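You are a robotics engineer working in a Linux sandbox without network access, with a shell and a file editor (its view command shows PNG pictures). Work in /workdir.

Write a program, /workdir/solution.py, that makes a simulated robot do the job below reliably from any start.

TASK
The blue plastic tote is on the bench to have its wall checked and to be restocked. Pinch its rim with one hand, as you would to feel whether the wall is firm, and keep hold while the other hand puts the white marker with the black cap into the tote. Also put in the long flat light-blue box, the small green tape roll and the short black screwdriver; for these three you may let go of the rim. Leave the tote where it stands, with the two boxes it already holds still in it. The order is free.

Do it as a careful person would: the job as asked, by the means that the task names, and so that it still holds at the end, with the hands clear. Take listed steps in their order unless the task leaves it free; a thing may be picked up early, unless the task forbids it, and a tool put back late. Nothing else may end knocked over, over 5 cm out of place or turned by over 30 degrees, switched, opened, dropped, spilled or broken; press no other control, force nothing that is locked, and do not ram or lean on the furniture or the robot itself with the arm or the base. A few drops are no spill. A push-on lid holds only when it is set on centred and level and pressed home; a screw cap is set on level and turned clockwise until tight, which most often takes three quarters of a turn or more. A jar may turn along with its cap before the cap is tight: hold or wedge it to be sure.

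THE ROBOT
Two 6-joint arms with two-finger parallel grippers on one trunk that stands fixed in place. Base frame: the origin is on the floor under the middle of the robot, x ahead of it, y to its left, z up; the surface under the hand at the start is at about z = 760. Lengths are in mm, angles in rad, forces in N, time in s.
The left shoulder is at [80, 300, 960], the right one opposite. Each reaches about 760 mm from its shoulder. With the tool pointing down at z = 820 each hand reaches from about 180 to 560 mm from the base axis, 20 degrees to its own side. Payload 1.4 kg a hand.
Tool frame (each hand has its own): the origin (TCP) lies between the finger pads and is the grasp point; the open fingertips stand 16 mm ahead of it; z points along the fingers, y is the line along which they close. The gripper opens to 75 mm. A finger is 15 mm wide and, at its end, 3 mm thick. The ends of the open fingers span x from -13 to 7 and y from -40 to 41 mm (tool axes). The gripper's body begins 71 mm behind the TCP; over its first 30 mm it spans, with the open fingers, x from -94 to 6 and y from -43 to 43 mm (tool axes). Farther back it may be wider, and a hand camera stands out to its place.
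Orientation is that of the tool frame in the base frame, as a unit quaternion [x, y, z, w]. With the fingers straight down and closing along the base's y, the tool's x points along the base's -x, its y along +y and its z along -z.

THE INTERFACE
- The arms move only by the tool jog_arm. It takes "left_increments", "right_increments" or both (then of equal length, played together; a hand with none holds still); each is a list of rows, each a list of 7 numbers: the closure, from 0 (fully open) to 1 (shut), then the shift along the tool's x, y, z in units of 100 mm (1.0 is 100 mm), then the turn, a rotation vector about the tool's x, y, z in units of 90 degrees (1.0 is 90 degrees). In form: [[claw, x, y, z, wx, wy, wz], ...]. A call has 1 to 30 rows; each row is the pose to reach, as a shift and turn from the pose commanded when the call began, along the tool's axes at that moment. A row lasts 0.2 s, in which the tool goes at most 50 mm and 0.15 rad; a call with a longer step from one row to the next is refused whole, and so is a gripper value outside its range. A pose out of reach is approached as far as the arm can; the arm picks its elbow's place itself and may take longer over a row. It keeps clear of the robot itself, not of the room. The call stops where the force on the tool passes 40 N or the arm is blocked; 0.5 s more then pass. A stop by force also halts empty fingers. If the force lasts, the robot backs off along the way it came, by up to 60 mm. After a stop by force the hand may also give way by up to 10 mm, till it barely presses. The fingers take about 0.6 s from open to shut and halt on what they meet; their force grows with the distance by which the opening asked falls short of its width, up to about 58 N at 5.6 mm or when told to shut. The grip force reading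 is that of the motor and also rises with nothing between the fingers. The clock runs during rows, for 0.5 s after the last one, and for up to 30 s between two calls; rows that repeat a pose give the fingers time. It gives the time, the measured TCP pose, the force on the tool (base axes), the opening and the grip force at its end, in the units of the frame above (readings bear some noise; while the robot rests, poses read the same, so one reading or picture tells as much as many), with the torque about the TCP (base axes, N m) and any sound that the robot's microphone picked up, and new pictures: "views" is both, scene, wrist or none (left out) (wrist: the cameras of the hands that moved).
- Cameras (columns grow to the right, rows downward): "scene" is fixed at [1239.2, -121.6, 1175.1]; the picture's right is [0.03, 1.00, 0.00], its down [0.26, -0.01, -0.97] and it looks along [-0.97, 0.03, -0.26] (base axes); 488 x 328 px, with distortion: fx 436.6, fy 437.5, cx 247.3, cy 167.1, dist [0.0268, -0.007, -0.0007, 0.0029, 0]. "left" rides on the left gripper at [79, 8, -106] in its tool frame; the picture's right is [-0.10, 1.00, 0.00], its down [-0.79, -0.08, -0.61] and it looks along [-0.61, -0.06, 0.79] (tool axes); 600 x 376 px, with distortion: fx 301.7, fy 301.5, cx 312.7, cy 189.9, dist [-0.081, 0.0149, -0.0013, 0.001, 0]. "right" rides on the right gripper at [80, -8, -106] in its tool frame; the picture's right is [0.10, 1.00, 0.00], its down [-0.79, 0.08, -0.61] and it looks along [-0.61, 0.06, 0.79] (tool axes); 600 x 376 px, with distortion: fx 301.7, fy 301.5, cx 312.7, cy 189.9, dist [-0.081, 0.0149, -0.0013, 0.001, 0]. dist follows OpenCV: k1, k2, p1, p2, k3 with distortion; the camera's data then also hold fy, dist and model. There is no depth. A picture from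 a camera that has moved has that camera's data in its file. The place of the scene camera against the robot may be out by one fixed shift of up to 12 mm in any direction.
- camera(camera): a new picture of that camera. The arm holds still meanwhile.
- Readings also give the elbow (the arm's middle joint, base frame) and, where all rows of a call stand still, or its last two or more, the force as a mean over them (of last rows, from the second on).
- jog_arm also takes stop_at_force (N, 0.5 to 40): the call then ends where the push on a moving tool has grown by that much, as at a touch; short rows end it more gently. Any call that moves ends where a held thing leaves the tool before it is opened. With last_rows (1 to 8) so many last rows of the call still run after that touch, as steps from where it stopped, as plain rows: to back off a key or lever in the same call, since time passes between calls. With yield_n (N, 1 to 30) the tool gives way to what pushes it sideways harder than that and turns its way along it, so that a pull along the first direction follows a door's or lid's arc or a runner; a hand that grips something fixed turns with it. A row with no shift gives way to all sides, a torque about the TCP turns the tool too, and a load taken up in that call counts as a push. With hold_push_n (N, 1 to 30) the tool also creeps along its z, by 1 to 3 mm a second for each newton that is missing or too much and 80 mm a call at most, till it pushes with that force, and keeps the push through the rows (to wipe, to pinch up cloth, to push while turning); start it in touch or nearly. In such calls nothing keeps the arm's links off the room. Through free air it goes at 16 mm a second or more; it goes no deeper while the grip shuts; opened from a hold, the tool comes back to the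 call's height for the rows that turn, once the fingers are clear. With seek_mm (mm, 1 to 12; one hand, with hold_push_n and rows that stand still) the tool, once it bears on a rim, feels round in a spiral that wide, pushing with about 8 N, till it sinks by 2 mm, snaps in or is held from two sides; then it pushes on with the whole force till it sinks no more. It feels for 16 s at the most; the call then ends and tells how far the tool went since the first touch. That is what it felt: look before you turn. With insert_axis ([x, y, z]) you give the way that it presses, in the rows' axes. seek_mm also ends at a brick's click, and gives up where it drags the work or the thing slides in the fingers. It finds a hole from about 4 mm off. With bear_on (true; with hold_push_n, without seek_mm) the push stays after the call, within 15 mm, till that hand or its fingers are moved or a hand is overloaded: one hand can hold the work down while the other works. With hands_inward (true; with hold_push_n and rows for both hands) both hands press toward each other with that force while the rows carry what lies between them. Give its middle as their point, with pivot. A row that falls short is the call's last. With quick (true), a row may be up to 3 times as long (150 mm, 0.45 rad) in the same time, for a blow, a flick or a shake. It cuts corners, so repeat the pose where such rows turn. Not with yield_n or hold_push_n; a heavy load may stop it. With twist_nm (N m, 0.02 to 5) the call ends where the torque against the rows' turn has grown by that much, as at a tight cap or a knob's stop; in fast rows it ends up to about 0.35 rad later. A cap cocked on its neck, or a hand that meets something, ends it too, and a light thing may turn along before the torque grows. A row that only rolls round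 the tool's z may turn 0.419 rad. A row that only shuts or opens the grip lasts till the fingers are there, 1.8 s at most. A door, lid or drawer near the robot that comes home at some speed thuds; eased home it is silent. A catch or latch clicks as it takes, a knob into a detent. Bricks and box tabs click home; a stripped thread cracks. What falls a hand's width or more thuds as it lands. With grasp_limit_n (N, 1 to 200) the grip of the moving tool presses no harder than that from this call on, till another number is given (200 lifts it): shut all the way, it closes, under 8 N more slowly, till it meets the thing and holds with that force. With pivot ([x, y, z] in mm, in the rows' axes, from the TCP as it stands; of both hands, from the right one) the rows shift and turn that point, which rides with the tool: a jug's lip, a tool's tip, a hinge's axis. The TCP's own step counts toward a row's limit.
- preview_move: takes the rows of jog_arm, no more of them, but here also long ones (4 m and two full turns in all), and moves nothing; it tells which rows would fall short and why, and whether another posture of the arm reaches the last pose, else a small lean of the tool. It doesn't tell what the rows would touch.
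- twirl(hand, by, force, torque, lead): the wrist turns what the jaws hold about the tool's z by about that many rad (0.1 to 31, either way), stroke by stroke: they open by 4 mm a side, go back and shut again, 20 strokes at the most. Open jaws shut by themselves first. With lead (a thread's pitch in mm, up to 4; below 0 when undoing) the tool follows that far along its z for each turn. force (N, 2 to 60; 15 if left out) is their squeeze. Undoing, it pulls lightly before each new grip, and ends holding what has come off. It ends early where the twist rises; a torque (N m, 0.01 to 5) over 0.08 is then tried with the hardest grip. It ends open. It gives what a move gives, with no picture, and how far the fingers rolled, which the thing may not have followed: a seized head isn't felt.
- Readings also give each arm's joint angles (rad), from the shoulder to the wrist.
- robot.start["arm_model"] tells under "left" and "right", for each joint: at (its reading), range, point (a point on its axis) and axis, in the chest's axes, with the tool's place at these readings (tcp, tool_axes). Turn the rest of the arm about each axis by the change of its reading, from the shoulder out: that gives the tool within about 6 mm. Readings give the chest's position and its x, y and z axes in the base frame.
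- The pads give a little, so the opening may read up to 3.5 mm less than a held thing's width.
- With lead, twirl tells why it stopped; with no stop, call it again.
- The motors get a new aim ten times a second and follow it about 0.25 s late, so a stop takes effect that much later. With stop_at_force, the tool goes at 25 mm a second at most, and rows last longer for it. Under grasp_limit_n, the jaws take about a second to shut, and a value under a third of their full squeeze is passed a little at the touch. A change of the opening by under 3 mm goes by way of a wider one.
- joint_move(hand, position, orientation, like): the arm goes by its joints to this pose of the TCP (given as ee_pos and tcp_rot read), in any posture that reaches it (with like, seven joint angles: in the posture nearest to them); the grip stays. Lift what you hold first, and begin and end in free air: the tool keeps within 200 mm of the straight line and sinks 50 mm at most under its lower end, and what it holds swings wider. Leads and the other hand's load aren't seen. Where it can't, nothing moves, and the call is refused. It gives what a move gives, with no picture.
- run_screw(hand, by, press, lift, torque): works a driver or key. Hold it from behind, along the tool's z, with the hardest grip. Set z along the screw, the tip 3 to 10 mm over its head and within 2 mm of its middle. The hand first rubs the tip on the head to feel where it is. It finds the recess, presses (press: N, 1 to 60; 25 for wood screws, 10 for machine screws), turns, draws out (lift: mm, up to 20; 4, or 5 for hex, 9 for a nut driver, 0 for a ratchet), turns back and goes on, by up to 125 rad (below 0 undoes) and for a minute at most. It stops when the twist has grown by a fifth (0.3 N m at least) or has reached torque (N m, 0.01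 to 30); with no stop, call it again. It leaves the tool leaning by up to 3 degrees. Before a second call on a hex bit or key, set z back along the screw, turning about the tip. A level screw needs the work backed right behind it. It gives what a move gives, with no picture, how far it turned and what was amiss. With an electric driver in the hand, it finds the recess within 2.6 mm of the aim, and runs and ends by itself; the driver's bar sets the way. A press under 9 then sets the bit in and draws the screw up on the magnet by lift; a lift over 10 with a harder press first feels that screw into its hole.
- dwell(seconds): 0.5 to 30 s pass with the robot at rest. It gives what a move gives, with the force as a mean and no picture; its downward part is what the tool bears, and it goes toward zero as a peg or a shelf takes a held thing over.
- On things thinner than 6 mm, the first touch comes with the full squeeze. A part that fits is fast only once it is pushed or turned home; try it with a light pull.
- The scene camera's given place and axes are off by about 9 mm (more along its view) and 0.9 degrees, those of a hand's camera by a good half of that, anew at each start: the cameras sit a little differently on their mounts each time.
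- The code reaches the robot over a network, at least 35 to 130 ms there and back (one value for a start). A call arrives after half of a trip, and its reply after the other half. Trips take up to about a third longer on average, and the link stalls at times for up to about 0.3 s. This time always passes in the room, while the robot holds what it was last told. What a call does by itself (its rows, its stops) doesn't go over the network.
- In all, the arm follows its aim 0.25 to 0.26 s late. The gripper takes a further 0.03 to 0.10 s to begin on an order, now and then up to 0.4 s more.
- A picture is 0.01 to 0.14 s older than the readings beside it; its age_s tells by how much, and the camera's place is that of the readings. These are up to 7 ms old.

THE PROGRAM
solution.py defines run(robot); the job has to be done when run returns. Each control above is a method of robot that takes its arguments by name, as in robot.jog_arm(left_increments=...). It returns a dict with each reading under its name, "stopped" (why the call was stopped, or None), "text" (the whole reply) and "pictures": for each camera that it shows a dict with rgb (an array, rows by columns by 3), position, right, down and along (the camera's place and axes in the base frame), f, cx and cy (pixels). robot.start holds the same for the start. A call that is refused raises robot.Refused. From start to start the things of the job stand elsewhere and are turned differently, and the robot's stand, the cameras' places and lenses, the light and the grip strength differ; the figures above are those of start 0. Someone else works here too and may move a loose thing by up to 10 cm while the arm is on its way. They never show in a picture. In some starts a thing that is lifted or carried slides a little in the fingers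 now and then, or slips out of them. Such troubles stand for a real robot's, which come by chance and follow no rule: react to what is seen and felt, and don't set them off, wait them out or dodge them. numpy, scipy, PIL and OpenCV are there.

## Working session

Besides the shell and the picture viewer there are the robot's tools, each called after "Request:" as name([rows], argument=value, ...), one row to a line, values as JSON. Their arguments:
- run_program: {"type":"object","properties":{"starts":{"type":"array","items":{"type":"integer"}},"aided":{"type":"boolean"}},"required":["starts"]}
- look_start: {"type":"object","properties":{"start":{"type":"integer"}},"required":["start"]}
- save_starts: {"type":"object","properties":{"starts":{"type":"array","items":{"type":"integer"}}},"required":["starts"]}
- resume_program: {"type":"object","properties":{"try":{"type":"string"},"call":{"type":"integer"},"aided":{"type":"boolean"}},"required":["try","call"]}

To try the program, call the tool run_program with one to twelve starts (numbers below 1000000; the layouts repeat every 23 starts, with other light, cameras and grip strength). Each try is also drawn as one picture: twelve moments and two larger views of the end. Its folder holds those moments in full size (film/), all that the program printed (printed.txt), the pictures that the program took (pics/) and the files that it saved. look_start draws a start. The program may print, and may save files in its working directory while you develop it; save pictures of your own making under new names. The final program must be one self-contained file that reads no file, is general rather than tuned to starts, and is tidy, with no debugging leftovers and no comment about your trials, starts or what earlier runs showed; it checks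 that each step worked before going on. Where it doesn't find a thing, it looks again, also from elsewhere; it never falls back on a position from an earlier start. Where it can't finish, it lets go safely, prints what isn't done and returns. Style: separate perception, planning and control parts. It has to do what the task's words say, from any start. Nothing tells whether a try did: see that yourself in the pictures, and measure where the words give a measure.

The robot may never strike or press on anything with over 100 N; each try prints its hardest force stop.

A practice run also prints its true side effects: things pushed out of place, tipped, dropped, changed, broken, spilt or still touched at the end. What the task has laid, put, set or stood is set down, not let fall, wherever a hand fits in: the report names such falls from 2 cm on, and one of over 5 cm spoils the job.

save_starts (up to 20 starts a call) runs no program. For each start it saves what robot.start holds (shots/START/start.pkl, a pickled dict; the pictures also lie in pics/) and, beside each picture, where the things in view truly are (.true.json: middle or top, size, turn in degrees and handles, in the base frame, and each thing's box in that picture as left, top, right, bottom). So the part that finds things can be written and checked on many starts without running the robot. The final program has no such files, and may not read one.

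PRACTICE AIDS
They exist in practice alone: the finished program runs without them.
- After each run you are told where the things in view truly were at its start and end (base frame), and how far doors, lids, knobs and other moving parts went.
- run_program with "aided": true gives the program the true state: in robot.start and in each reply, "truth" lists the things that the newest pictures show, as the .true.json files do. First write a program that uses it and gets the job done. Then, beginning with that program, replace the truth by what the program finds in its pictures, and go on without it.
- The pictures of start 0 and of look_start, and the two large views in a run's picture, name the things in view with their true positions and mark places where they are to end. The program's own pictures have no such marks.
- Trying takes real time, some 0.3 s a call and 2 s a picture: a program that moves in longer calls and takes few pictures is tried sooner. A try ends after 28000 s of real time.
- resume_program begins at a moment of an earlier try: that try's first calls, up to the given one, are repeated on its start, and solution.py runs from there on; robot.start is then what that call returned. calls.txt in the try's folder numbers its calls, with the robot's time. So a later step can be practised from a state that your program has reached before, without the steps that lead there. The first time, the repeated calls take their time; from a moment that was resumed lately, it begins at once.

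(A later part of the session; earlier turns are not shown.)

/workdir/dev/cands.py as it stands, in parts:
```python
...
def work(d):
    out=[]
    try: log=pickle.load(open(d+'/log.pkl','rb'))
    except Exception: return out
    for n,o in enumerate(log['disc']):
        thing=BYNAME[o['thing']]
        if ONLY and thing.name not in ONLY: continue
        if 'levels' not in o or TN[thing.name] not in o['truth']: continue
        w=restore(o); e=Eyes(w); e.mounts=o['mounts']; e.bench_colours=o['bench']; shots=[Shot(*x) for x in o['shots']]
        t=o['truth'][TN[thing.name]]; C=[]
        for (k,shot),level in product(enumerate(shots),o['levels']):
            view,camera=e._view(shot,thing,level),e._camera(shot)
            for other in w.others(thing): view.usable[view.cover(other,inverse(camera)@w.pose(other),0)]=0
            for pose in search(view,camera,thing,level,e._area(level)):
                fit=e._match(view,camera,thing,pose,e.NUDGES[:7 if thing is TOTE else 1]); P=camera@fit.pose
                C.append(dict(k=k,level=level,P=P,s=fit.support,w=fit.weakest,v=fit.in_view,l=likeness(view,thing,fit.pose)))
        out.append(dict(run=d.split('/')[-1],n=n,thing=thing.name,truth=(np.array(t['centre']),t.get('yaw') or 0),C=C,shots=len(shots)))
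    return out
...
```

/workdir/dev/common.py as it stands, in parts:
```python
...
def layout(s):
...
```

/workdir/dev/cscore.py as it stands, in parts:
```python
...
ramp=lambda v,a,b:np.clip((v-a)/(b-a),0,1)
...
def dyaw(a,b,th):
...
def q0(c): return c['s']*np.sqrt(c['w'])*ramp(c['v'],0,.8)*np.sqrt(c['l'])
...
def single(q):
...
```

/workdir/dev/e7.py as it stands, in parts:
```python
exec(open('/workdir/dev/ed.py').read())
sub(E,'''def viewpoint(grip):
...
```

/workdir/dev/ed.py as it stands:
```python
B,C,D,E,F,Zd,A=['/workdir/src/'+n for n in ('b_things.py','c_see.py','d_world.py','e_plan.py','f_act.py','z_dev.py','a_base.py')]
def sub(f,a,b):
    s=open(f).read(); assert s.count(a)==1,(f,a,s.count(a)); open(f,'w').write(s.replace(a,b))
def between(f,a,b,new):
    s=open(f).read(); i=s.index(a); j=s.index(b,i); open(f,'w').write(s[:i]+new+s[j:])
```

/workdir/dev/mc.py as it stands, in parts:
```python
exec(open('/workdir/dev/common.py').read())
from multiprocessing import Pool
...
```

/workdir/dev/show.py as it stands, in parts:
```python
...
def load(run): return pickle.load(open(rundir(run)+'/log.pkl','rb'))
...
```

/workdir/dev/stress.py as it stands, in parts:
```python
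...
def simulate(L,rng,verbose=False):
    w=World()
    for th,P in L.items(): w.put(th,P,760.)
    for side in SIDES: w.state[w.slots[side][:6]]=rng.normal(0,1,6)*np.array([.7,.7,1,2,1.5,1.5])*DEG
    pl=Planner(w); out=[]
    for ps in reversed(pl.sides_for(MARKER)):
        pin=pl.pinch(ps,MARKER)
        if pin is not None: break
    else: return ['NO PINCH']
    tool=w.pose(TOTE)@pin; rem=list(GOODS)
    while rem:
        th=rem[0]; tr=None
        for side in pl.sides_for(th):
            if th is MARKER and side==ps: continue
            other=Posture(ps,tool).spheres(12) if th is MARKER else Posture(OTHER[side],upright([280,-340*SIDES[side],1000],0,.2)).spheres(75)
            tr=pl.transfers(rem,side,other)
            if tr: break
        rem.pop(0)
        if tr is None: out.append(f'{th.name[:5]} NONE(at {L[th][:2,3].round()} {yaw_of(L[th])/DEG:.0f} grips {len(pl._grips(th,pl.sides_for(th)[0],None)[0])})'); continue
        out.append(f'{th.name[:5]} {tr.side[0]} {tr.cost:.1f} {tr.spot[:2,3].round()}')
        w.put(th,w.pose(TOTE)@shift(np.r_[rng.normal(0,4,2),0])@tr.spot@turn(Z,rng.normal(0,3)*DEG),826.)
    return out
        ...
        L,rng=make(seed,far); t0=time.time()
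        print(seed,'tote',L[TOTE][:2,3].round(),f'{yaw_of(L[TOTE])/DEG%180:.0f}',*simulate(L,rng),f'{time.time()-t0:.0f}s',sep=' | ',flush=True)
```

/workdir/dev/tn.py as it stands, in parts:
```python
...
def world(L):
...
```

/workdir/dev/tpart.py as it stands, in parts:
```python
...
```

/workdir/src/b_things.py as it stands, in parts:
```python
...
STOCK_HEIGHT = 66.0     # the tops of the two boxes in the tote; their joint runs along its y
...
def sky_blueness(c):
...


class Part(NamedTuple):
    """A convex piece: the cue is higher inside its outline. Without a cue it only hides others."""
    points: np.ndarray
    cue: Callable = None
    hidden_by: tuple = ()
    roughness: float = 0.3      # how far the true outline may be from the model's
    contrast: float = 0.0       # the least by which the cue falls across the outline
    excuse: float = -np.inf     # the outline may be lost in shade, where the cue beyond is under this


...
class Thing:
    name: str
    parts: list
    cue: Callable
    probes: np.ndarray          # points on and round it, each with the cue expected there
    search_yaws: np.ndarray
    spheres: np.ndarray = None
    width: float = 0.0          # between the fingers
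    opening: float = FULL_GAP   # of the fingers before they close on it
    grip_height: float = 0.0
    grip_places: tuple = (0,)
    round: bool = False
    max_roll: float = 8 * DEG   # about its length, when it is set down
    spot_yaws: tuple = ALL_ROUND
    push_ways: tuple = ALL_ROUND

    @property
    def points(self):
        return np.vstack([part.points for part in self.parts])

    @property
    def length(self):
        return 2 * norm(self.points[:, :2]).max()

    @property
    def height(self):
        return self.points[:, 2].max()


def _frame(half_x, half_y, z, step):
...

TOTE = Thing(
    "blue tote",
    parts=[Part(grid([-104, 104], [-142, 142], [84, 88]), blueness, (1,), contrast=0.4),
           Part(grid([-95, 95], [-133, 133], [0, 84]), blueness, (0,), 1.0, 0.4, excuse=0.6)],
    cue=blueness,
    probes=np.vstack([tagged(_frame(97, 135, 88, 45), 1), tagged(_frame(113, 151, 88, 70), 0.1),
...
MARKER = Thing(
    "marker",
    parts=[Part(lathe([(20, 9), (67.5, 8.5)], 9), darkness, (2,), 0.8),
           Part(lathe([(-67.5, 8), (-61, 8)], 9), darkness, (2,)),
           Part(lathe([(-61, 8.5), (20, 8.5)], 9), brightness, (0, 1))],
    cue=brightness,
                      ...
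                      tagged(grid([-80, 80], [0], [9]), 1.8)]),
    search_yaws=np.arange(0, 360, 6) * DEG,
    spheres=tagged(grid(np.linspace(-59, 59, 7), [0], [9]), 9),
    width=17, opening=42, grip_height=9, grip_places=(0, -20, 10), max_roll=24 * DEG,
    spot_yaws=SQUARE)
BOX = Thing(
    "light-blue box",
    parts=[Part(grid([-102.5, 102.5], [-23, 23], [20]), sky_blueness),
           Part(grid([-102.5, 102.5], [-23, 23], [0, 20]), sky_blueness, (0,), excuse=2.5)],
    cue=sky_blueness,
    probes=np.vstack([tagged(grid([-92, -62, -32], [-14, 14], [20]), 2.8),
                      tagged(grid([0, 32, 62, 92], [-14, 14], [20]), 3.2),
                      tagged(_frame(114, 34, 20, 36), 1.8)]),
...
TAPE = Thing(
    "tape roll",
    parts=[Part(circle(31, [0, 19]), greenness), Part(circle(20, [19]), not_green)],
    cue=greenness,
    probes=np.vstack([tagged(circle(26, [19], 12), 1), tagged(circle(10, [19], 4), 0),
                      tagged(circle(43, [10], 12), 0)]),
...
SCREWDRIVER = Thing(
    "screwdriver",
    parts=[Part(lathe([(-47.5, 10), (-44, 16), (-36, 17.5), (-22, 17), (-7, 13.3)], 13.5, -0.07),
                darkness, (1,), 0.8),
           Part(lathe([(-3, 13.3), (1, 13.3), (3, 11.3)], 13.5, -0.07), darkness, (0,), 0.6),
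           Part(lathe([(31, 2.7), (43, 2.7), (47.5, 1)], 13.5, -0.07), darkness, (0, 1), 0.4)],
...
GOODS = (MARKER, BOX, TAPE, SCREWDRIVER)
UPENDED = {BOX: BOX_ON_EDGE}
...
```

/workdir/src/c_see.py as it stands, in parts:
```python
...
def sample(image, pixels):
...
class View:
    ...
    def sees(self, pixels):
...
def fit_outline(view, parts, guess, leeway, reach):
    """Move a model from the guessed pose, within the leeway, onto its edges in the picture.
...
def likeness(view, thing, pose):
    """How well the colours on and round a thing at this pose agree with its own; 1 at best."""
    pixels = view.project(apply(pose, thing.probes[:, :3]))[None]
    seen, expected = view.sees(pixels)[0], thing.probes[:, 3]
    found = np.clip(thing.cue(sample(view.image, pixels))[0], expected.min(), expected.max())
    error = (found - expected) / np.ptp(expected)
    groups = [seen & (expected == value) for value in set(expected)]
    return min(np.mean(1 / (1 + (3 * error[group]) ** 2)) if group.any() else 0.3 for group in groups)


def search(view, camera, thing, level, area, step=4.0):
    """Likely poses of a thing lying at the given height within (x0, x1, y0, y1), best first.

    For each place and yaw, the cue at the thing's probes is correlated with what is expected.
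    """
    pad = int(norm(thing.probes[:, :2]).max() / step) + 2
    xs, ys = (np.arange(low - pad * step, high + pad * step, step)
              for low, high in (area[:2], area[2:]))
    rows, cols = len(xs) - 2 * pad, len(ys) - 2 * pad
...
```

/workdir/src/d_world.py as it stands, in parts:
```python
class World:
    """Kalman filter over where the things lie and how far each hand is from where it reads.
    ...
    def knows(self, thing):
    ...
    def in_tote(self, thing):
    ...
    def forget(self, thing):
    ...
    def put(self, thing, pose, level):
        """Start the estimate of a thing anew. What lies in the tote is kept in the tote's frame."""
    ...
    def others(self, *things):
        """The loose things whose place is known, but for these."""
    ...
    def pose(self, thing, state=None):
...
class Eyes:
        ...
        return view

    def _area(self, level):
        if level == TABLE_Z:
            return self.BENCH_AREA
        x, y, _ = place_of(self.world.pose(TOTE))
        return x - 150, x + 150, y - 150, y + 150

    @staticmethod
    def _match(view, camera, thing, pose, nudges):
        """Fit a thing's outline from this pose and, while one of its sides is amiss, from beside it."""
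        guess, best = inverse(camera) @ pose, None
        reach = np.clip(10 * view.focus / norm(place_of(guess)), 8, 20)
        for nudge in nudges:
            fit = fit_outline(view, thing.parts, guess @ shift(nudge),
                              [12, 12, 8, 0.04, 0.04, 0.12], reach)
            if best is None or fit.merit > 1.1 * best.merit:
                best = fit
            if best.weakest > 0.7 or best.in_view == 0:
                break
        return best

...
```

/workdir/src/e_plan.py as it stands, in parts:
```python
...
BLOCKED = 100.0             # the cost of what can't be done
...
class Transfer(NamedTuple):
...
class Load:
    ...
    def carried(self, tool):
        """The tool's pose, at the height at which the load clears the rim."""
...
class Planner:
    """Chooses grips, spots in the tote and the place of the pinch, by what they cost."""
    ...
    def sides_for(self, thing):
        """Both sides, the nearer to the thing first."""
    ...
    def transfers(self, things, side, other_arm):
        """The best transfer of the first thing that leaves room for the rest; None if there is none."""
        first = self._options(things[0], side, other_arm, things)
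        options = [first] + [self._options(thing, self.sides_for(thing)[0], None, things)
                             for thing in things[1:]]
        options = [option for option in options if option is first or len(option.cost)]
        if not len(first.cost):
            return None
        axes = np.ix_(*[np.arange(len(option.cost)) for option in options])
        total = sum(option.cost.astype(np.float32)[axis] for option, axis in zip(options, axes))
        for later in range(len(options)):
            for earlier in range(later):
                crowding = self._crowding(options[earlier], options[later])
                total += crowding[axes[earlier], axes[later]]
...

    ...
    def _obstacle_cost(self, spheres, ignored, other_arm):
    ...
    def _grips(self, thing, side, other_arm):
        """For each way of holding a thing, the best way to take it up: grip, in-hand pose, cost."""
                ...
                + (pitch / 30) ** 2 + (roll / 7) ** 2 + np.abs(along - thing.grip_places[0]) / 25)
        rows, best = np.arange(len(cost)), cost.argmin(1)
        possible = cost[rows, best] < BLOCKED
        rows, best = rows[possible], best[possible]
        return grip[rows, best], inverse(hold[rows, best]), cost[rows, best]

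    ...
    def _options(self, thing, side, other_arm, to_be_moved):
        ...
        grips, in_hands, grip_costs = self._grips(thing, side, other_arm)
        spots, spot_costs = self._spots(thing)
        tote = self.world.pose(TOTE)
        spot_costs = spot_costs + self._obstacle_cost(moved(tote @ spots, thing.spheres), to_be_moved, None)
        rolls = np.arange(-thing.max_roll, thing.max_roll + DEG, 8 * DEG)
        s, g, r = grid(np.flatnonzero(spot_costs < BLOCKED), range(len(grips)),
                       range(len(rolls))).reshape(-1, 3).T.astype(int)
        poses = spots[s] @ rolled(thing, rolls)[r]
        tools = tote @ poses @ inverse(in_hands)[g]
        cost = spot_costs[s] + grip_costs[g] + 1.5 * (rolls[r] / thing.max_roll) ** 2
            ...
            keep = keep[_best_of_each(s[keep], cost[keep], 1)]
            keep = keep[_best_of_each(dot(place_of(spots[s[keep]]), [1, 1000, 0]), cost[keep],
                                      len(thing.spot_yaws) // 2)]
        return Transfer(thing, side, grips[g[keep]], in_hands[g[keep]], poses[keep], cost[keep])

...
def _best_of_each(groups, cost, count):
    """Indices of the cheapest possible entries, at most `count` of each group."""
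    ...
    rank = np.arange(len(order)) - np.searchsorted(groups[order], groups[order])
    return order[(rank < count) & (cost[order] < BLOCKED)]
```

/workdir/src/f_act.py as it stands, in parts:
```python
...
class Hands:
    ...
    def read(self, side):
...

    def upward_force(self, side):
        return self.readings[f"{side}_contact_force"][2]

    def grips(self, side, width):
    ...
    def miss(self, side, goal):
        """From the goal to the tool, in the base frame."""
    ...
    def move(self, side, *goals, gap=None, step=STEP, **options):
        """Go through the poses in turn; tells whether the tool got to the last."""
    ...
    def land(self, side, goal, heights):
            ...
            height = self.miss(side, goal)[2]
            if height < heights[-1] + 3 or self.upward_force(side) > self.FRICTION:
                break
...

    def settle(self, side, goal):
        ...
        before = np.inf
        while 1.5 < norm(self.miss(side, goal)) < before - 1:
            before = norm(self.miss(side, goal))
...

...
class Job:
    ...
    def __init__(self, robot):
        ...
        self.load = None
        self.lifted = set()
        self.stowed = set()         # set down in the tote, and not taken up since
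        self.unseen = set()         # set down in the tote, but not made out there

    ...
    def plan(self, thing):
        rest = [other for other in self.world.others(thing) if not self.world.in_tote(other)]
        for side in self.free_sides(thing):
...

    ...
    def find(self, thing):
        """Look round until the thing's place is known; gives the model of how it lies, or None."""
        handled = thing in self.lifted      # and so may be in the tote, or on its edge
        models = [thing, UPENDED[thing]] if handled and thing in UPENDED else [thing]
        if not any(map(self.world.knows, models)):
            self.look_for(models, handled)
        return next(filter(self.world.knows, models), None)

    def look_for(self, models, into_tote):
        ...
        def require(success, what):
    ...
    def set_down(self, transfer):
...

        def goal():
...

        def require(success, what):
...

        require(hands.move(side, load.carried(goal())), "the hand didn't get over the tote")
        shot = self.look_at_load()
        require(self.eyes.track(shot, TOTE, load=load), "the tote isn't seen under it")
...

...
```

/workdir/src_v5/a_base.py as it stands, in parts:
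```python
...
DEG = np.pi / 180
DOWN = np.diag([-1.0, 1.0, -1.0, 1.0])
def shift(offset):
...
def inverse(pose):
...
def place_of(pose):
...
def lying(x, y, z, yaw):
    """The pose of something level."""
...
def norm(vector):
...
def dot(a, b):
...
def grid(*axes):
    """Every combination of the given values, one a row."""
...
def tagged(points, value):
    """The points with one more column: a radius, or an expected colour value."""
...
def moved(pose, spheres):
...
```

```bash
cd /workdir && rm -rf src_v6 && cp -r src src_v6 && python - <<'E'
exec(open('/workdir/dev/ed.py').read())
sub(F,'''    def upward_force(self, side):
        return self.readings[f"{side}_contact_force"][2]
''','''    def bears(self, side):
        """Whether the tool stands on something."""
        return self.readings[f"{side}_contact_force"][2] > self.FRICTION
''')
sub(F,"or self.upward_force(side) > self.FRICTION:","or self.bears(side):")
sub(F,"while 1.5 < norm(self.miss(side, goal)) < before - 1:","while 1.5 < norm(self.miss(side, goal)) < before - 1 and not self.bears(side):")
# only what has been carried can be in the tote
sub(F,'''        self.lifted = set()
''','''        self.lifted = set()         # so it may have dropped onto its edge
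        self.carried = set()        # so it may have dropped into the tote
''')
sub(F,'''        handled = thing in self.lifted      # and so may be in the tote, or on its edge
        models = [thing, UPENDED[thing]] if handled and thing in UPENDED else [thing]
        if not any(map(self.world.knows, models)):
            self.look_for(models, handled)
''','''        models = [thing, UPENDED[thing]] if thing in self.lifted and thing in UPENDED else [thing]
        if not any(map(self.world.knows, models)):
            self.look_for(models, thing in self.carried)
''')
sub(F,'''        require(hands.move(side, load.carried(goal())), "the hand didn't get over the tote")
''','''        self.carried.add(thing)
        require(hands.move(side, load.carried(goal())), "the hand didn't get over the tote")
''')
E
grep -n upward_force src/*.py dev/*.py; sed -n '/def transfers/,/return Transfer/p' src/e_plan.py >/dev/null; ls dev/*.pkl
```

```text
dev/final_v1.py:1166:    def upward_force(self, side):
dev/final_v1.py:1215:            if height < heights[-1] + 3 or self.upward_force(side) > self.FRICTION:
dev/h_stroke.py:9:            p0=h.read(side); way=np.array([np.cos(ang*DEG),np.sin(ang*DEG),0]); out=[]; f0=h.upward_force(side)
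dev/solution_dev_backup.py:1129:    def upward_force(self, side):
dev/solution_dev_backup.py:1177:            if self.miss(side, goal)[2] < heights[-1] + 3 or self.upward_force(side) > self.FRICTION:
dev/a0.pkl
dev/a1.pkl
dev/c0.pkl
dev/c1.pkl
dev/c2.pkl
dev/c3.pkl
dev/c4.pkl
dev/cal1.pkl
dev/cand.pkl
dev/joints.pkl
```

```bash
cd /workdir && python - <<'E'
exec(open('/workdir/dev/ed.py').read())
sub(E,'''        options = [first] + [self._options(thing, self.sides_for(thing)[0], None, things)
                             for thing in things[1:]]
        options = [option for option in options if option is first or len(option.cost)]
        if not len(first.cost):
            return None
''','''        if not len(first.cost):
            return None
        options = [first] + [self._prospects(thing, things) for thing in things[1:]]
        options = [option for option in options if len(option.cost)]
''')
between(E,'''    @staticmethod
    def _spots(thing):''','''        rolls = np.arange(-thing.max_roll''','''    def _spots(self, thing, to_be_moved):
        """Free poses in the tote's frame in which a thing rests wholly on the two boxes; their costs."""
        x, y, yaw = grid([*range(-60, 61, 12), -52, 52], range(-66, 67, 22), thing.spot_yaws).T
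        spots = lying(x, y, STOCK_HEIGHT, yaw)
        borne = (np.abs(moved(spots, thing.spheres)[..., :2]) <= [72, 93]).all((1, 2))
        may_roll_off = (thing is MARKER) & (x != 0)
        spheres = moved(self.world.pose(TOTE) @ spots, thing.spheres)
        cost = 2.0 * may_roll_off + self._obstacle_cost(spheres, to_be_moved, None)
        free = borne & (cost < BLOCKED)
        return spots[free], cost[free]

    def _prospects(self, thing, to_be_moved):
        """The options of a thing whose turn is yet to come. Even one that is lost keeps its claim."""
        if self.world.knows(thing):
            options = self._options(thing, self.sides_for(thing)[0], None, to_be_moved)
            if len(options.cost):
                return options
        spots, cost = self._spots(thing, to_be_moved)
        keep = _best_of_each_place(thing, spots, cost)
        from_above = lying(thing.grip_places[0], 0, 18, 0) @ DOWN
        return Transfer(thing, None, None, inverse(from_above), spots[keep], cost[keep])

    def _options(self, thing, side, other_arm, to_be_moved):
        """The possible transfers of a thing, as a Transfer of arrays: the best for each spot."""
        grips, in_hands, grip_costs = self._grips(thing, side, other_arm)
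        spots, spot_costs = self._spots(thing, to_be_moved)
''')
sub(E,'''        s, g, r = grid(np.flatnonzero(spot_costs < BLOCKED), range(len(grips)),
                       range(len(rolls))).reshape(-1, 3).T.astype(int)
''','''        s, g, r = np.indices([len(spots), len(grips), len(rolls)]).reshape(3, -1)
''')
sub(E,"tools = tote @ poses @ inverse(in_hands)[g]","tools = self.world.pose(TOTE) @ poses @ inverse(in_hands)[g]")
sub(E,'''            keep = keep[_best_of_each(dot(place_of(spots[s[keep]]), [1, 1000, 0]), cost[keep],
                                      len(thing.spot_yaws) // 2)]
''','''            keep = keep[_best_of_each_place(thing, spots[s[keep]], cost[keep])]
''')
sub(E,'''    return order[(rank < count) & (cost[order] < BLOCKED)]
''','''    return order[(rank < count) & (cost[order] < BLOCKED)]


def _best_of_each_place(thing, spots, cost):
    """Indices of the cheaper half of the yaws at each place in the tote."""
    return _best_of_each(dot(place_of(spots), [1, 1000, 0]), cost, len(thing.spot_yaws) // 2)
''')
sub(F,"rest = [other for other in self.world.others(thing) if not self.world.in_tote(other)]","rest = [other for other in GOODS if other is not thing and not self.world.in_tote(other)]")
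E
cat > dev/tres.py <<'E'
exec(open('/workdir/dev/common.py').read())
for s in (3,7,12):
  for lost in ([],[BOX],[MARKER],[TAPE,SCREWDRIVER]):
    L=layout(s); w=World()
    for t,P in L.items(): w.put(t,P,760.)
    for t in lost: w.forget(t)
    pl=Planner(w); out=[]; t0=time.time()
    for th in [t for t in GOODS if t not in lost]+lost:
        if th in lost: w.put(th,L[th],760.)
        rest=[o for o in GOODS if o is not th and not w.in_tote(o)]
        tr=None
        for side in pl.sides_for(th):
            tr=pl.transfers([th]+rest,side,None)
            if tr: break
        if tr is None: out.append(th.name+' NONE'); continue
        out.append(f'{th.name[:5]} {tr.side[0]} {tr.cost:.1f} {tr.spot[:2,3].round()}'); w.put(th,w.pose(TOTE)@tr.spot,826.)
    print(s,*out,f'{time.time()-t0:.0f}s',sep=' | ',flush=True)
E
/usr/bin/time -v python dev/tres.py 2>&1 | grep -v '^\s' ; 
```

```text
bash: line 301: /usr/bin/time: No such file or directory
```

```bash
cd /workdir && echo 'import resource; print(resource.getrusage(0).ru_maxrss/1e3,"MB")' >> dev/tres.py; python dev/tres.py
```

```text
3 | marke r 4.9 [ -0. -22.] | light l 2.2 [-48.   0.] | tape  l 0.6 [48. 66.] | screw r 1.2 [ 54. -44.] | 5s
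3 | marke r 4.9 [ -0. -22.] | tape  l 0.4 [-48.  66.] | screw r 0.9 [-48. -44.] | light l 2.8 [48.  0.] | 4s
3 | light l 2.7 [-52.   0.] | tape  l 0.6 [48. 66.] | screw r 1.2 [ 54. -44.] | marke r 5.4 [ -0. -22.] | 4s
3 | marke r 4.8 [-0. 22.] | light l 2.1 [-48.   0.] | tape  l 1.6 [ 48. -66.] | screw r 1.5 [50. 44.] | 3s
7 | marke r 2.0 [ 2. 22.] | light l 2.2 [-48.   0.] | tape  l 3.4 [48. 66.] | screw r 2.9 [ 38. -70.] | 2s
7 | marke r 1.5 [  2. -22.] | tape  l 0.9 [-48.  66.] | screw r 2.0 [-46. -44.] | light l 5.8 [53.  0.] | 2s
7 | light l 3.2 [-52.   0.] | tape  l 1.2 [48. 66.] | screw r 2.3 [ 25. -68.] | marke r 5.2 [ 2. 22.] | 2s
7 | marke r 1.5 [  2. -22.] | light l 2.2 [-48.   0.] | tape  l 1.6 [48. 66.] | screw r 5.3 [ 58. -44.] | 3s
12 | marke r 1.3 [ 2. 22.] | light l 4.0 [-48.   0.] | tape  l 6.3 [48. 65.] | screw r 2.3 [ 37. -68.] | 2s
12 | marke r 1.2 [  2. -22.] | tape  l 1.6 [-48.  66.] | screw r 1.1 [-48. -44.] | light-blue box NONE | 3s
12 | light l 5.6 [-52.   0.] | tape  l 1.7 [36. 66.] | screw r 2.9 [ 58. -44.] | marke r 4.4 [  1. -22.] | 2s
12 | marke r 1.3 [ 2. 22.] | light l 4.0 [-48.   0.] | tape  l 6.3 [48. 65.] | screw r 2.3 [ 37. -68.] | 3s
402.316 MB
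```

```bash
cd /workdir && cp src_v6/e_plan.py src/e_plan.py && python - <<'E'
exec(open('/workdir/dev/ed.py').read())
sub(E,'''        """The best transfer of the first thing that leaves room for the rest; None if there is none."""
        first = self._options(things[0], side, other_arm, things)
        options = [first] + [self._options(thing, self.sides_for(thing)[0], None, things)
                             for thing in things[1:]]
        options = [option for option in options if option is first or len(option.cost)]
        if not len(first.cost):
            return None
''','''        """The best transfer of the first thing that leaves room for the rest; None if there is none.

        Room is also kept for those of the rest that can't be taken up as yet.
        """
        first = self._options(things[0], side, other_arm, things)
        if not len(first.cost):
            return None
        rest = [self._options(thing, self.sides_for(thing)[0], None, things, worst_grip=BLOCKED / 2)
                for thing in things[1:]]
        options = [first] + [option for option in rest if len(option.cost)]
''')
sub(E,'''        rows, best = np.arange(len(cost)), cost.argmin(1)
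        possible = cost[rows, best] < BLOCKED
        rows, best = rows[possible], best[possible]
        return''','''        rows, best = np.arange(len(cost)), cost.argmin(1)
        return''')
sub(E,'''    def _options(self, thing, side, other_arm, to_be_moved):''','''    def _options(self, thing, side, other_arm, to_be_moved, worst_grip=BLOCKED):''')
sub(E,'''        spots, spot_costs = self._spots(thing)
''','''        grip_costs = np.minimum(grip_costs, worst_grip)
        spots, spot_costs = self._spots(thing)
''')
sub(E,'''        s, g, r = grid(np.flatnonzero(spot_costs < BLOCKED), range(len(grips)),
''','''        s, g, r = grid(np.flatnonzero(spot_costs < BLOCKED), np.flatnonzero(grip_costs < BLOCKED),
''')
E
python dev/tres.py
```

```text
3 | marke r 4.9 [ -0. -22.] | light l 2.2 [-48.   0.] | tape  l 0.6 [48. 66.] | screw r 1.2 [ 54. -44.] | 6s
3 | marke r 4.9 [ -0. -22.] | tape  l 0.6 [48. 66.] | screw r 1.2 [ 54. -44.] | light l 2.2 [-48.   0.] | 6s
3 | light l 1.6 [-48.   0.] | tape  l 0.6 [48. 66.] | screw r 0.8 [ 50. -44.] | marke r 6.3 [ -1. -22.] | 7s
3 | marke r 4.9 [ -0. -22.] | light l 2.2 [-48.   0.] | tape  l 0.6 [48. 66.] | screw r 1.2 [ 54. -44.] | 6s
7 | marke r 2.0 [ 2. 22.] | light l 2.2 [-48.   0.] | tape  l 3.4 [48. 66.] | screw r 2.9 [ 38. -70.] | 5s
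7 | marke r 2.0 [ 2. 22.] | tape  l 3.4 [48. 66.] | screw r 2.9 [ 38. -70.] | light l 2.2 [-48.   0.] | 4s
7 | light l 5.6 [53.  0.] | tape  l 0.9 [-48.  66.] | screw r 1.4 [-46. -43.] | marke r 3.7 [ 2. 22.] | 5s
7 | marke r 2.0 [ 2. 22.] | light l 2.2 [-48.   0.] | tape  l 3.4 [48. 66.] | screw r 2.9 [ 38. -70.] | 3s
12 | marke r 1.3 [ 2. 22.] | light l 4.0 [-48.   0.] | tape  l 6.3 [48. 65.] | screw r 2.3 [ 37. -68.] | 3s
12 | marke r 1.3 [ 2. 22.] | tape  l 6.3 [48. 65.] | screw r 2.3 [ 37. -68.] | light l 4.0 [-48.   0.] | 3s
12 | light l 5.6 [-52.   0.] | tape  l 3.3 [48. 66.] | screw r 2.9 [ 58. -44.] | marke r 2.5 [  1. -22.] | 4s
12 | marke r 1.3 [ 2. 22.] | light l 4.0 [-48.   0.] | tape  l 6.3 [48. 65.] | screw r 2.3 [ 37. -68.] | 3s
341.844 MB
```

```bash
cd /workdir && sed -e "s/                C.append(dict(k=k,level=level,P=P,s=fit.support,w=fit.weakest,v=fit.in_view,l=likeness(view,thing,fit.pose)))/                g=e._match(view,camera,thing,P,e.NUDGES[:1]) if fit.support>0.4 else fit\n                def chroma(p):\n                    px=view.project(apply(p,thing.probes[:,:3]))[None]; c=sample(view.image,px)[0]; return np.c_[c,view.sees(px)[0],thing.probes[:,3]]\n                C.append(dict(k=k,level=level,P=P,s=fit.support,w=fit.weakest,v=fit.in_view,l=likeness(view,thing,fit.pose),col=chroma(fit.pose),P2=camera@g.pose,s2=g.support,w2=g.weakest,v2=g.in_view,l2=likeness(view,thing,g.pose)))/" -e "s/        w=restore(o); e=Eyes(w)/        if len(o['before'][0])>42: continue\n        w=restore(o); e=Eyes(w)/" dev/cands.py > dev/cands2.py; export OMP_NUM_THREADS=1 OPENBLAS_NUM_THREADS=1; time python dev/cands2.py dev/c5.pkl 13
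```

```text
multiprocessing.pool.RemoteTraceback: 
"""
Traceback (most recent call last):
  File "/workdir/dev/cands2.py", line 10, in work
    thing=BYNAME[o['thing']]
          ~~~~~~^^^^^^^^^^^^
KeyError: 'tape roll on its edge'
"""

The above exception was the direct cause of the following exception:

Traceback (most recent call last):
  File "/workdir/dev/cands2.py", line 30, in <module>
    with Pool(2) as p: R=sum(p.map(work,ds,1),[])
                             ~~~~~^^^^^^^^^^^
KeyError: 'tape roll on its edge'

real	5m46.271s
user	10m43.495s
sys	0m11.076s
```

```bash
cd /workdir && sed -i "s/        thing=BYNAME\[o\['thing'\]\]/        if o['thing'] not in BYNAME: continue\n        thing=BYNAME[o['thing']]/" dev/cands2.py; export OMP_NUM_THREADS=1 OPENBLAS_NUM_THREADS=1; time python dev/cands2.py dev/c5.pkl 13
cat > dev/cs2.py <<'E'
exec(open('/workdir/dev/cscore.py').read().split("if __name__")[0])
def qq(c): return q0(dict(s=c['s2'],w=c['w2'],v=c['v2'],l=c['l2']))
def mer(s,w,v): return s*np.sqrt(w)*ramp(v,0,.8)
def qb(c): return qq(c) if mer(c['s2'],c['w2'],c['v2'])>1.1*mer(c['s'],c['w'],c['v']) else q0(c)
S={'q0':single(q0),'refit':single(qq),'best':single(qb)}
exec("if __name__"+open('/workdir/dev/cscore.py').read().split("if __name__")[1])
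E
python dev/cs2.py dev/c5.pkl
```

```text
450
blue tote
  q0    n59 true [0.6  0.61 0.67 0.75] false [0.31 0.4  0.53 0.57]
  refit n59 true [0.61 0.63 0.67 0.73] false [0.3  0.39 0.48 0.61]
  best  n59 true [0.6  0.62 0.67 0.75] false [0.31 0.4  0.54 0.61]
light-blue box
  q0    n100 true [0.26 0.33 0.63 0.83] false [0.27 0.35 0.5  0.68] 028.325:12(0.26/0.39) 028.325:16(0.00/0.49) 028.325:20(0.00/0.41) 028.325:28(0.00/0.39) 028.325:32(0.26/0.31)
  refit n100 true [0.2  0.35 0.63 0.83] false [0.28 0.38 0.56 0.68] 028.325:12(0.35/0.38) 028.325:16(0.00/0.48) 028.325:18(0.00/0.32) 028.325:20(0.00/0.41) 028.325:24(0.30/0.44) 028.325:28(0.00/0.44)
  best  n100 true [0.26 0.37 0.63 0.84] false [0.28 0.4  0.54 0.68] 028.325:12(0.35/0.39) 028.325:16(0.00/0.49) 028.325:18(0.00/0.32) 028.325:20(0.00/0.41) 028.325:24(0.34/0.44) 028.325:28(0.00/0.44)
light-blue box on its edge
  q0    n20 true [0.01 0.01 0.23 0.4 ] false [0.29 0.32 0.33 0.35] 028.325:15(0.26/0.35) 028.325:17(0.01/0.33) 028.325:21(0.01/0.31) 028.325:27(0.31/0.32) 028.325:29(0.01/0.31)
  refit n20 true [0.01 0.01 0.23 0.45] false [0.28 0.35 0.38 0.56] 028.325:15(0.29/0.37) 028.325:17(0.01/0.33) 028.325:21(0.01/0.31) 028.325:27(0.29/0.33) 028.325:29(0.01/0.35)
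  best  n20 true [0.01 0.01 0.23 0.47] false [0.3  0.33 0.37 0.56] 028.325:15(0.29/0.35) 028.325:17(0.01/0.33) 028.325:21(0.01/0.31) 028.325:27(0.31/0.32) 028.325:29(0.01/0.35)
marker
  q0    n96 true [0.27 0.64 0.7  0.82] false [0.26 0.33 0.43 0.55] 023.222:3(0.00/0.39) 023.222:6(0.00/0.41)
  refit n96 true [0.44 0.64 0.7  0.82] false [0.26 0.34 0.46 0.55] 023.222:3(0.00/0.34) 023.222:6(0.00/0.40)
  best  n96 true [0.44 0.64 0.71 0.83] false [0.27 0.35 0.45 0.55] 023.222:3(0.00/0.39) 023.222:6(0.00/0.41)
screwdriver
  q0    n108 true [0.05 0.33 0.43 0.67] false [0.23 0.31 0.43 0.54] 013.119:6(0.20/0.35) 028.325:6(0.30/0.34)
  refit n108 true [0.05 0.39 0.5  0.65] false [0.24 0.31 0.44 0.53]
  best  n108 true [0.05 0.35 0.51 0.67] false [0.24 0.32 0.47 0.54] 028.325:6(0.30/0.34)
tape roll
  q0    n67 true [0.68 0.73 0.8  0.9 ] false [0.   0.   0.   0.28]
  refit n67 true [0.71 0.74 0.8  0.91] false [0.   0.   0.   0.28]
  best  n67 true [0.72 0.74 0.83 0.91] false [0.   0.   0.   0.28]
real	5m56.601s
user	10m57.440s
sys	0m12.536s
```

```bash
cd /workdir && cat > dev/cs3.py <<'E'
exec(open('/workdir/dev/cscore.py').read().split("if __name__")[0])
np.set_printoptions(suppress=True,precision=2,linewidth=200)
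for th in ('light-blue box','light-blue box on its edge'):
    T,F=[],[]
    for r in R:
        if r['thing']!=th: continue
        c,y=r['truth']
        for d in r['C']:
            m=d['s']*np.sqrt(d['w'])*ramp(d['v'],0,.8)
            if m<0.45: continue
            ok=norm(d['P'][:2,3]-c[:2])<45 and dyaw(yaw(d['P']),y,th)<25
            col=d['col']; on=(col[:,3]>0)&(col[:,4]>2); off=(col[:,3]>0)&(col[:,4]<2)
            if not on.any(): continue
            ch=(col[:,2]-col[:,0])/(col[:,2]+.05); br=col[:,2]
            row=[m,d['l'],*np.percentile(ch[on],[20,50,80]),*np.percentile(br[on],[20,50,80]),np.median(ch[off]) if off.any() else np.nan,d['level'],c[2]]
            (T if ok else F).append((row,r['run'],r['n']))
    print(th,len(T),len(F))
    print('true',np.nanpercentile([t[0] for t in T],[0,2,10,50,90,100],axis=0),sep='\n')
    if 'edge' in th:
        for t in T: print('T',np.array(t[0]),t[1:])
    F.sort(key=lambda t:-t[0][0]*np.sqrt(t[0][1]))
    for t in F[:25]: print('F',np.array(t[0]),t[1:])
E
python dev/cs3.py dev/c5.pkl
```

```text
light-blue box 420 110
true
[[  0.45   0.17  -0.12  -0.07  -0.02   0.68   0.71   1.06  -0.03 760.   770.  ]
 [  0.46   0.21  -0.06  -0.05   0.03   0.98   1.06   1.1   -0.01 760.   770.  ]
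 [  0.5    0.3   -0.01   0.01   0.16   1.11   1.12   1.12   0.   760.   770.  ]
 [  0.84   0.66   0.08   0.12   0.44   1.29   1.31   1.32   0.02 760.   770.  ]
 [  0.99   0.86   0.16   0.26   0.52   1.43   1.46   1.48   0.05 760.   770.  ]
 [  0.99   0.95   0.37   0.55   0.69   1.59   1.59   1.59   0.29 760.   783.  ]]
F [  0.93   0.54  -0.01  -0.01  -0.01   1.28   1.36   1.45  -0.01 760.   770.  ] ('024_start304', 2)
F [  0.86   0.52  -0.01  -0.01  -0.01   1.28   1.35   1.4   -0.01 760.   770.  ] ('024_start304', 2)
F [  0.71   0.72   0.09   0.1    0.39   1.47   1.5    1.5    0.04 760.   770.  ] ('014_start134', 2)
F [  0.65   0.76   0.13   0.14   0.24   1.34   1.37   1.38   0.1  760.   770.  ] ('014_start133', 2)
F [  0.93   0.36  -0.01  -0.    -0.     1.24   1.3    1.34   0.01 760.   770.  ] ('013_start120', 2)
F [  0.93   0.36  -0.01  -0.    -0.     1.24   1.3    1.34   0.01 760.   770.  ] ('013_start120', 2)
F [  0.66   0.73   0.09   0.1    0.35   1.47   1.49   1.5    0.03 760.   770.  ] ('014_start134', 2)
F [  0.71   0.58   0.15   0.16   0.4    1.53   1.6    1.6    0.04 760.   770.  ] ('015_start180', 2)
F [  0.66   0.57   0.09   0.13   0.19   1.18   1.38   1.41   0.01 760.   770.  ] ('028_start326', 7)
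F [  0.78   0.41  -0.04  -0.01  -0.     1.14   1.26   1.4    0.01 760.   770.  ] ('015_start152', 2)
F [  0.88   0.31  -0.     0.     0.01   1.16   1.22   1.29   0.   760.   770.  ] ('015_start155', 2)
F [  0.82   0.36  -0.01  -0.    -0.     1.18   1.28   1.34   0.01 760.   770.  ] ('013_start120', 2)
F [  0.7    0.49  -0.03  -0.01  -0.     1.21   1.35   1.42   0.06 826.   783.  ] ('028_start325', 16)
F [  0.56   0.72   0.13   0.13   0.32   1.35   1.37   1.37   0.08 760.   770.  ] ('014_start133', 2)
F [  0.71   0.43  -0.05  -0.02  -0.01   1.25   1.35   1.41   0.01 760.   770.  ] ('015_start152', 2)
F [  0.6    0.58   0.15   0.16   0.44   1.52   1.6    1.6    0.03 760.   770.  ] ('015_start180', 2)
F [  0.68   0.46  -0.01  -0.01  -0.01   1.21   1.3    1.39   0.   760.   770.  ] ('024_start304', 2)
F [  0.8    0.31  -0.     0.     0.01   1.16   1.22   1.29   0.   760.   770.  ] ('015_start155', 2)
F [  0.56   0.62   0.03   0.2    0.48   1.43   1.44   1.44   0.01 760.   770.  ] ('014_start128', 2)
F [  0.59   0.56   0.03   0.03   0.06   1.11   1.41   1.41   0.   760.   770.  ] ('028_start326', 7)
F [  0.65   0.45   0.02   0.13   0.16   1.     1.39   1.41   0.01 760.   770.  ] ('028_start326', 7)
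F [  0.54   0.6    0.09   0.12   0.2    1.28   1.46   1.46   0.04 760.   770.  ] ('024_start301', 2)
F [  0.76   0.3   -0.04  -0.02  -0.01   1.21   1.25   1.3    0.76 826.   770.  ] ('013_start111', 5)
F [  0.68   0.37  -0.03  -0.01  -0.     1.11   1.28   1.36   0.07 826.   783.  ] ('028_start325', 20)
F [  0.67   0.37   0.1    0.12   0.13   1.19   1.22   1.23   0.7  826.   770.  ] ('024_start306', 5)
light-blue box on its edge 29 4
true
[[  0.46   0.11   0.05   0.14   0.21   0.67   0.69   0.87  -0.01 760.   770.  ]
 [  0.46   0.13   0.09   0.14   0.24   0.69   0.72   0.91  -0.01 760.   770.  ]
 [  0.49   0.14   0.14   0.19   0.3    0.71   0.75   0.95  -0.   760.   770.  ]
 [  0.7    0.51   0.18   0.26   0.33   0.88   0.99   1.27  -0.   760.   783.  ]
 [  0.81   0.94   0.29   0.29   0.52   1.39   1.47   1.52   0.02 760.   783.  ]
 [  0.94   0.97   0.29   0.3    0.54   1.45   1.52   1.53   0.02 760.   783.  ]]
T [  0.81   0.39   0.05   0.23   0.45   1.01   1.07   1.12   0.02 760.   783.  ] ('023_start222', 9)
T [  0.81   0.21   0.17   0.26   0.5    0.86   0.91   1.04   0.02 760.   783.  ] ('023_start222', 9)
T [  0.91   0.21   0.18   0.26   0.51   0.87   0.92   1.04   0.02 760.   783.  ] ('023_start222', 9)
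T [  0.94   0.23   0.12   0.26   0.49   0.88   0.93   1.07   0.02 760.   783.  ] ('023_start222', 9)
T [  0.82   0.25   0.16   0.29   0.51   0.9    0.95   1.04   0.01 760.   783.  ] ('023_start222', 9)
T [  0.5    0.88   0.18   0.2    0.21   1.29   1.29   1.31   0.01 760.   770.  ] ('023_start222', 15)
T [  0.73   0.81   0.14   0.14   0.33   1.25   1.25   1.26   0.   760.   770.  ] ('024_start306', 6)
T [  0.72   0.66   0.14   0.14   0.26   1.25   1.25   1.26   0.01 760.   770.  ] ('024_start306', 6)
T [  0.71   0.11   0.29   0.3    0.3    0.67   0.69   0.87  -0.01 760.   783.  ] ('028_start325', 13)
T [  0.47   0.51   0.23   0.26   0.3    0.87   1.03   1.52  -0.   760.   783.  ] ('028_start325', 13)
T [  0.53   0.52   0.23   0.3    0.3    0.87   0.9    1.52   0.   760.   783.  ] ('028_start325', 13)
T [  0.74   0.29   0.27   0.29   0.3    0.7    0.74   1.12  -0.   760.   783.  ] ('028_start325', 13)
T [  0.7    0.14   0.29   0.29   0.3    0.7    0.75   0.95   0.   760.   783.  ] ('028_start325', 15)
T [  0.73   0.14   0.29   0.3    0.3    0.75   0.77   0.95  -0.   760.   783.  ] ('028_start325', 25)
T [  0.47   0.43   0.27   0.29   0.3    0.76   0.94   1.21  -0.   760.   783.  ] ('028_start325', 25)
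T [  0.8    0.15   0.29   0.29   0.3    0.71   0.75   0.96   0.   760.   783.  ] ('028_start325', 27)
T [  0.79   0.14   0.29   0.29   0.3    0.74   0.76   0.95  -0.01 760.   783.  ] ('028_start325', 33)
T [  0.5    0.5    0.25   0.27   0.3    0.75   0.92   1.35  -0.   760.   783.  ] ('028_start325', 33)
T [  0.77   0.51   0.27   0.29   0.3    0.79   0.81   1.27  -0.   760.   783.  ] ('028_start325', 33)
T [  0.46   0.52   0.27   0.28   0.3    0.78   0.99   1.29  -0.   760.   783.  ] ('028_start325', 33)
T [  0.61   0.92   0.17   0.22   0.53   1.39   1.48   1.51  -0.01 760.   770.  ] ('028_start325', 40)
T [  0.55   0.95   0.17   0.21   0.5    1.39   1.46   1.5   -0.   760.   770.  ] ('028_start325', 40)
T [  0.51   0.94   0.16   0.23   0.47   1.31   1.37   1.4    0.   760.   770.  ] ('028_start325', 42)
T [  0.57   0.89   0.17   0.22   0.38   1.32   1.37   1.4    0.   760.   770.  ] ('028_start325', 42)
T [  0.63   0.94   0.17   0.19   0.46   1.36   1.42   1.46  -0.   760.   770.  ] ('028_start325', 42)
T [  0.63   0.91   0.17   0.24   0.53   1.4    1.45   1.48  -0.   760.   770.  ] ('028_start325', 44)
T [  0.73   0.83   0.15   0.19   0.46   1.45   1.52   1.53   0.   760.   770.  ] ('028_start325', 44)
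T [  0.53   0.97   0.18   0.25   0.54   1.36   1.41   1.45  -0.   760.   770.  ] ('028_start325', 46)
T [  0.49   0.83   0.17   0.22   0.52   1.43   1.5    1.52  -0.   760.   770.  ] ('028_start325', 46)
F [  0.56   0.39  -0.04  -0.04  -0.04   1.24   1.26   1.27  -0.04 760.   783.  ] ('028_start325', 15)
F [  0.56   0.33  -0.04  -0.04  -0.03   1.21   1.23   1.24  -0.03 760.   783.  ] ('028_start325', 27)
F [  0.46   0.21   0.01   0.02   0.02   0.96   1.08   1.12   0.02 760.   770.  ] ('023_start222', 11)
F [  0.45   0.17  -0.02  -0.02   0.     0.91   1.01   1.11   0.01 760.   770.  ] ('023_start222', 15)
```

```bash
cd /workdir && cat > dev/cs4.py <<'E'
import sys; sys.argv=['x','dev/c5.pkl']
exec(open('/workdir/dev/common.py').read())
R=pickle.load(open(sys.argv[1],'rb')); yaw=lambda P:np.degrees(np.arctan2(P[1,0],P[0,0]))
np.set_printoptions(suppress=True,precision=2,linewidth=200)
rows=[]
for r in R:
    if r['thing']!='light-blue box' or r['truth'][0][2]>772: continue
    c,y=r['truth']
    for d in r['C']:
        if d['s']<0.9 or d['w']<0.8 or norm(d['P'][:2,3]-c[:2])>45: continue
        dy=(yaw(d['P'])-y+180)%360-180
        col=d['col'][:14].copy(); col[col[:,3]==0]=np.nan
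        ch=(col[:,2]-col[:,0])/(col[:,2]+.05); sk=sky_blueness(col[:,:3])
        f=abs(dy)>90
        rows.append((f,ch[::-1] if f else ch,sk[::-1] if f else sk))
print(len(rows),np.mean([r[0] for r in rows])); print(BOX.probes[:14:2,0])
print(np.nanpercentile([r[1][::2] for r in rows],[2,10,50,90],axis=0)); print(np.nanpercentile([r[2][::2] for r in rows],[2,10,50,90],axis=0))
E
python dev/cs4.py
```

```text
303 0.0858085808580858
[-92. -62. -32.   0.  32.  62.  92.]
[[-0.05 -0.05 -0.05 -0.05  0.06  0.19  0.28]
 [-0.   -0.   -0.02 -0.01  0.13  0.34  0.57]
 [ 0.08  0.08  0.08  0.09  0.26  0.46  0.68]
 [ 0.16  0.16  0.16  0.16  0.33  0.52  0.71]]
[[2.09 2.1  2.08 2.11 2.35 2.59 2.75]
 [2.28 2.27 2.28 2.29 2.58 2.83 2.99]
 [2.72 2.74 2.73 2.75 2.97 3.16 3.34]
 [3.06 3.11 3.11 3.16 3.32 3.54 3.71]]
```

```bash
cd /workdir && python - <<'E'
exec(open('/workdir/dev/ed.py').read())
sub(B,'''class Part(NamedTuple):''','''def blue_tinge(c):
    return ramp((c[..., 2] - c[..., 0]) / (c[..., 2] + 0.05), 0, 0.2)


class Part(NamedTuple):''')
sub(B,'''    search_yaws: np.ndarray
''','''    search_yaws: np.ndarray
    tinge: Callable = None      # a further cue, which must be high somewhere on it
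''')
sub(B,'''    search_yaws=np.arange(0, 360, 6) * DEG,
    spheres=tagged(grid(np.linspace(-92, 92, 8)''','''    search_yaws=np.arange(0, 360, 6) * DEG,
    tinge=blue_tinge,
    spheres=tagged(grid(np.linspace(-92, 92, 8)''')
sub(B,'''    cue=sky_blueness,
    probes=np.vstack([tagged(grid([-92, -62, -32, 0, 32, 62, 92], [0], [15, 35]), 2.8),
                      tagged(_frame(116, 44, 23, 36), 1.8)]),''','''    cue=blue_tinge,
    probes=np.vstack([tagged(grid([-92, -62, -32, 0, 32, 62, 92], [0], [15, 35]), 1),
                      tagged(_frame(116, 44, 23, 36), 0)]),''')
between(C,'''    seen, expected = view.sees(pixels)[0], thing.probes[:, 3]''','''def search(''','''    colours, seen, expected = sample(view.image, pixels)[0], view.sees(pixels)[0], thing.probes[:, 3]
    error = (np.clip(thing.cue(colours), expected.min(), expected.max()) - expected) / np.ptp(expected)
    groups = [seen & (expected == value) for value in set(expected)]
    scores = [np.mean(1 / (1 + (3 * error[group]) ** 2)) if group.any() else 0.3 for group in groups]
    if thing.tinge:
        scores.append(thing.tinge(colours[seen & (expected > expected.min())]).max(initial=0.15))
    return min(scores)


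''')
between(D,'''        """Fit a thing's outline from this pose and''','''    @staticmethod
    def _convincing''','''        """Fit a thing's outline from this pose.

        While one of its sides is amiss, try from beside it, and at last from the best fit so far.
        """
        guess, best = inverse(camera) @ pose, None
        reach = np.clip(10 * view.focus / norm(place_of(guess)), 8, 20)
        for nudge in [*nudges, None]:
            start = best.pose if nudge is None else guess @ shift(nudge)
            fit = fit_outline(view, thing.parts, start, [12, 12, 8, 0.04, 0.04, 0.12], reach)
            if best is None or fit.merit > 1.1 * best.merit:
                best = fit
            if best.weakest > 0.7 or best.in_view == 0:
                break
        return best

''')
E
sed -i "s/        if 'levels' not in o or/        if len(o['before'][0])>42: continue\n        if 'levels' not in o or/; s/        thing=BYNAME\[o\['thing'\]\]/        if o['thing'] not in BYNAME: continue\n        thing=BYNAME[o['thing']]/" dev/cands.py
export OMP_NUM_THREADS=1 OPENBLAS_NUM_THREADS=1; time python dev/cands.py dev/c6.pkl 13 'light-blue box' 'light-blue box on its edge'; python dev/cscore.py dev/c6.pkl | grep -v '^  b\|^  q1'
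```

```text
120
light-blue box
  q0    n100 true [0.26 0.36 0.63 0.84] false [0.28 0.35 0.45 0.61] 028.325:12(0.35/0.35) 028.325:16(0.00/0.36) 028.325:18(0.00/0.32) 028.325:20(0.00/0.31) 028.325:28(0.00/0.44) 028.325:30(0.00/0.31)
light-blue box on its edge
  q0    n20 true [0.15 0.16 0.21 0.56] false [0.35 0.38 0.42 0.49] 028.325:19(0.15/0.37) 028.325:21(0.18/0.32) 028.325:31(0.16/0.33)
real	2m13.929s
user	3m31.407s
sys	0m4.903s
```

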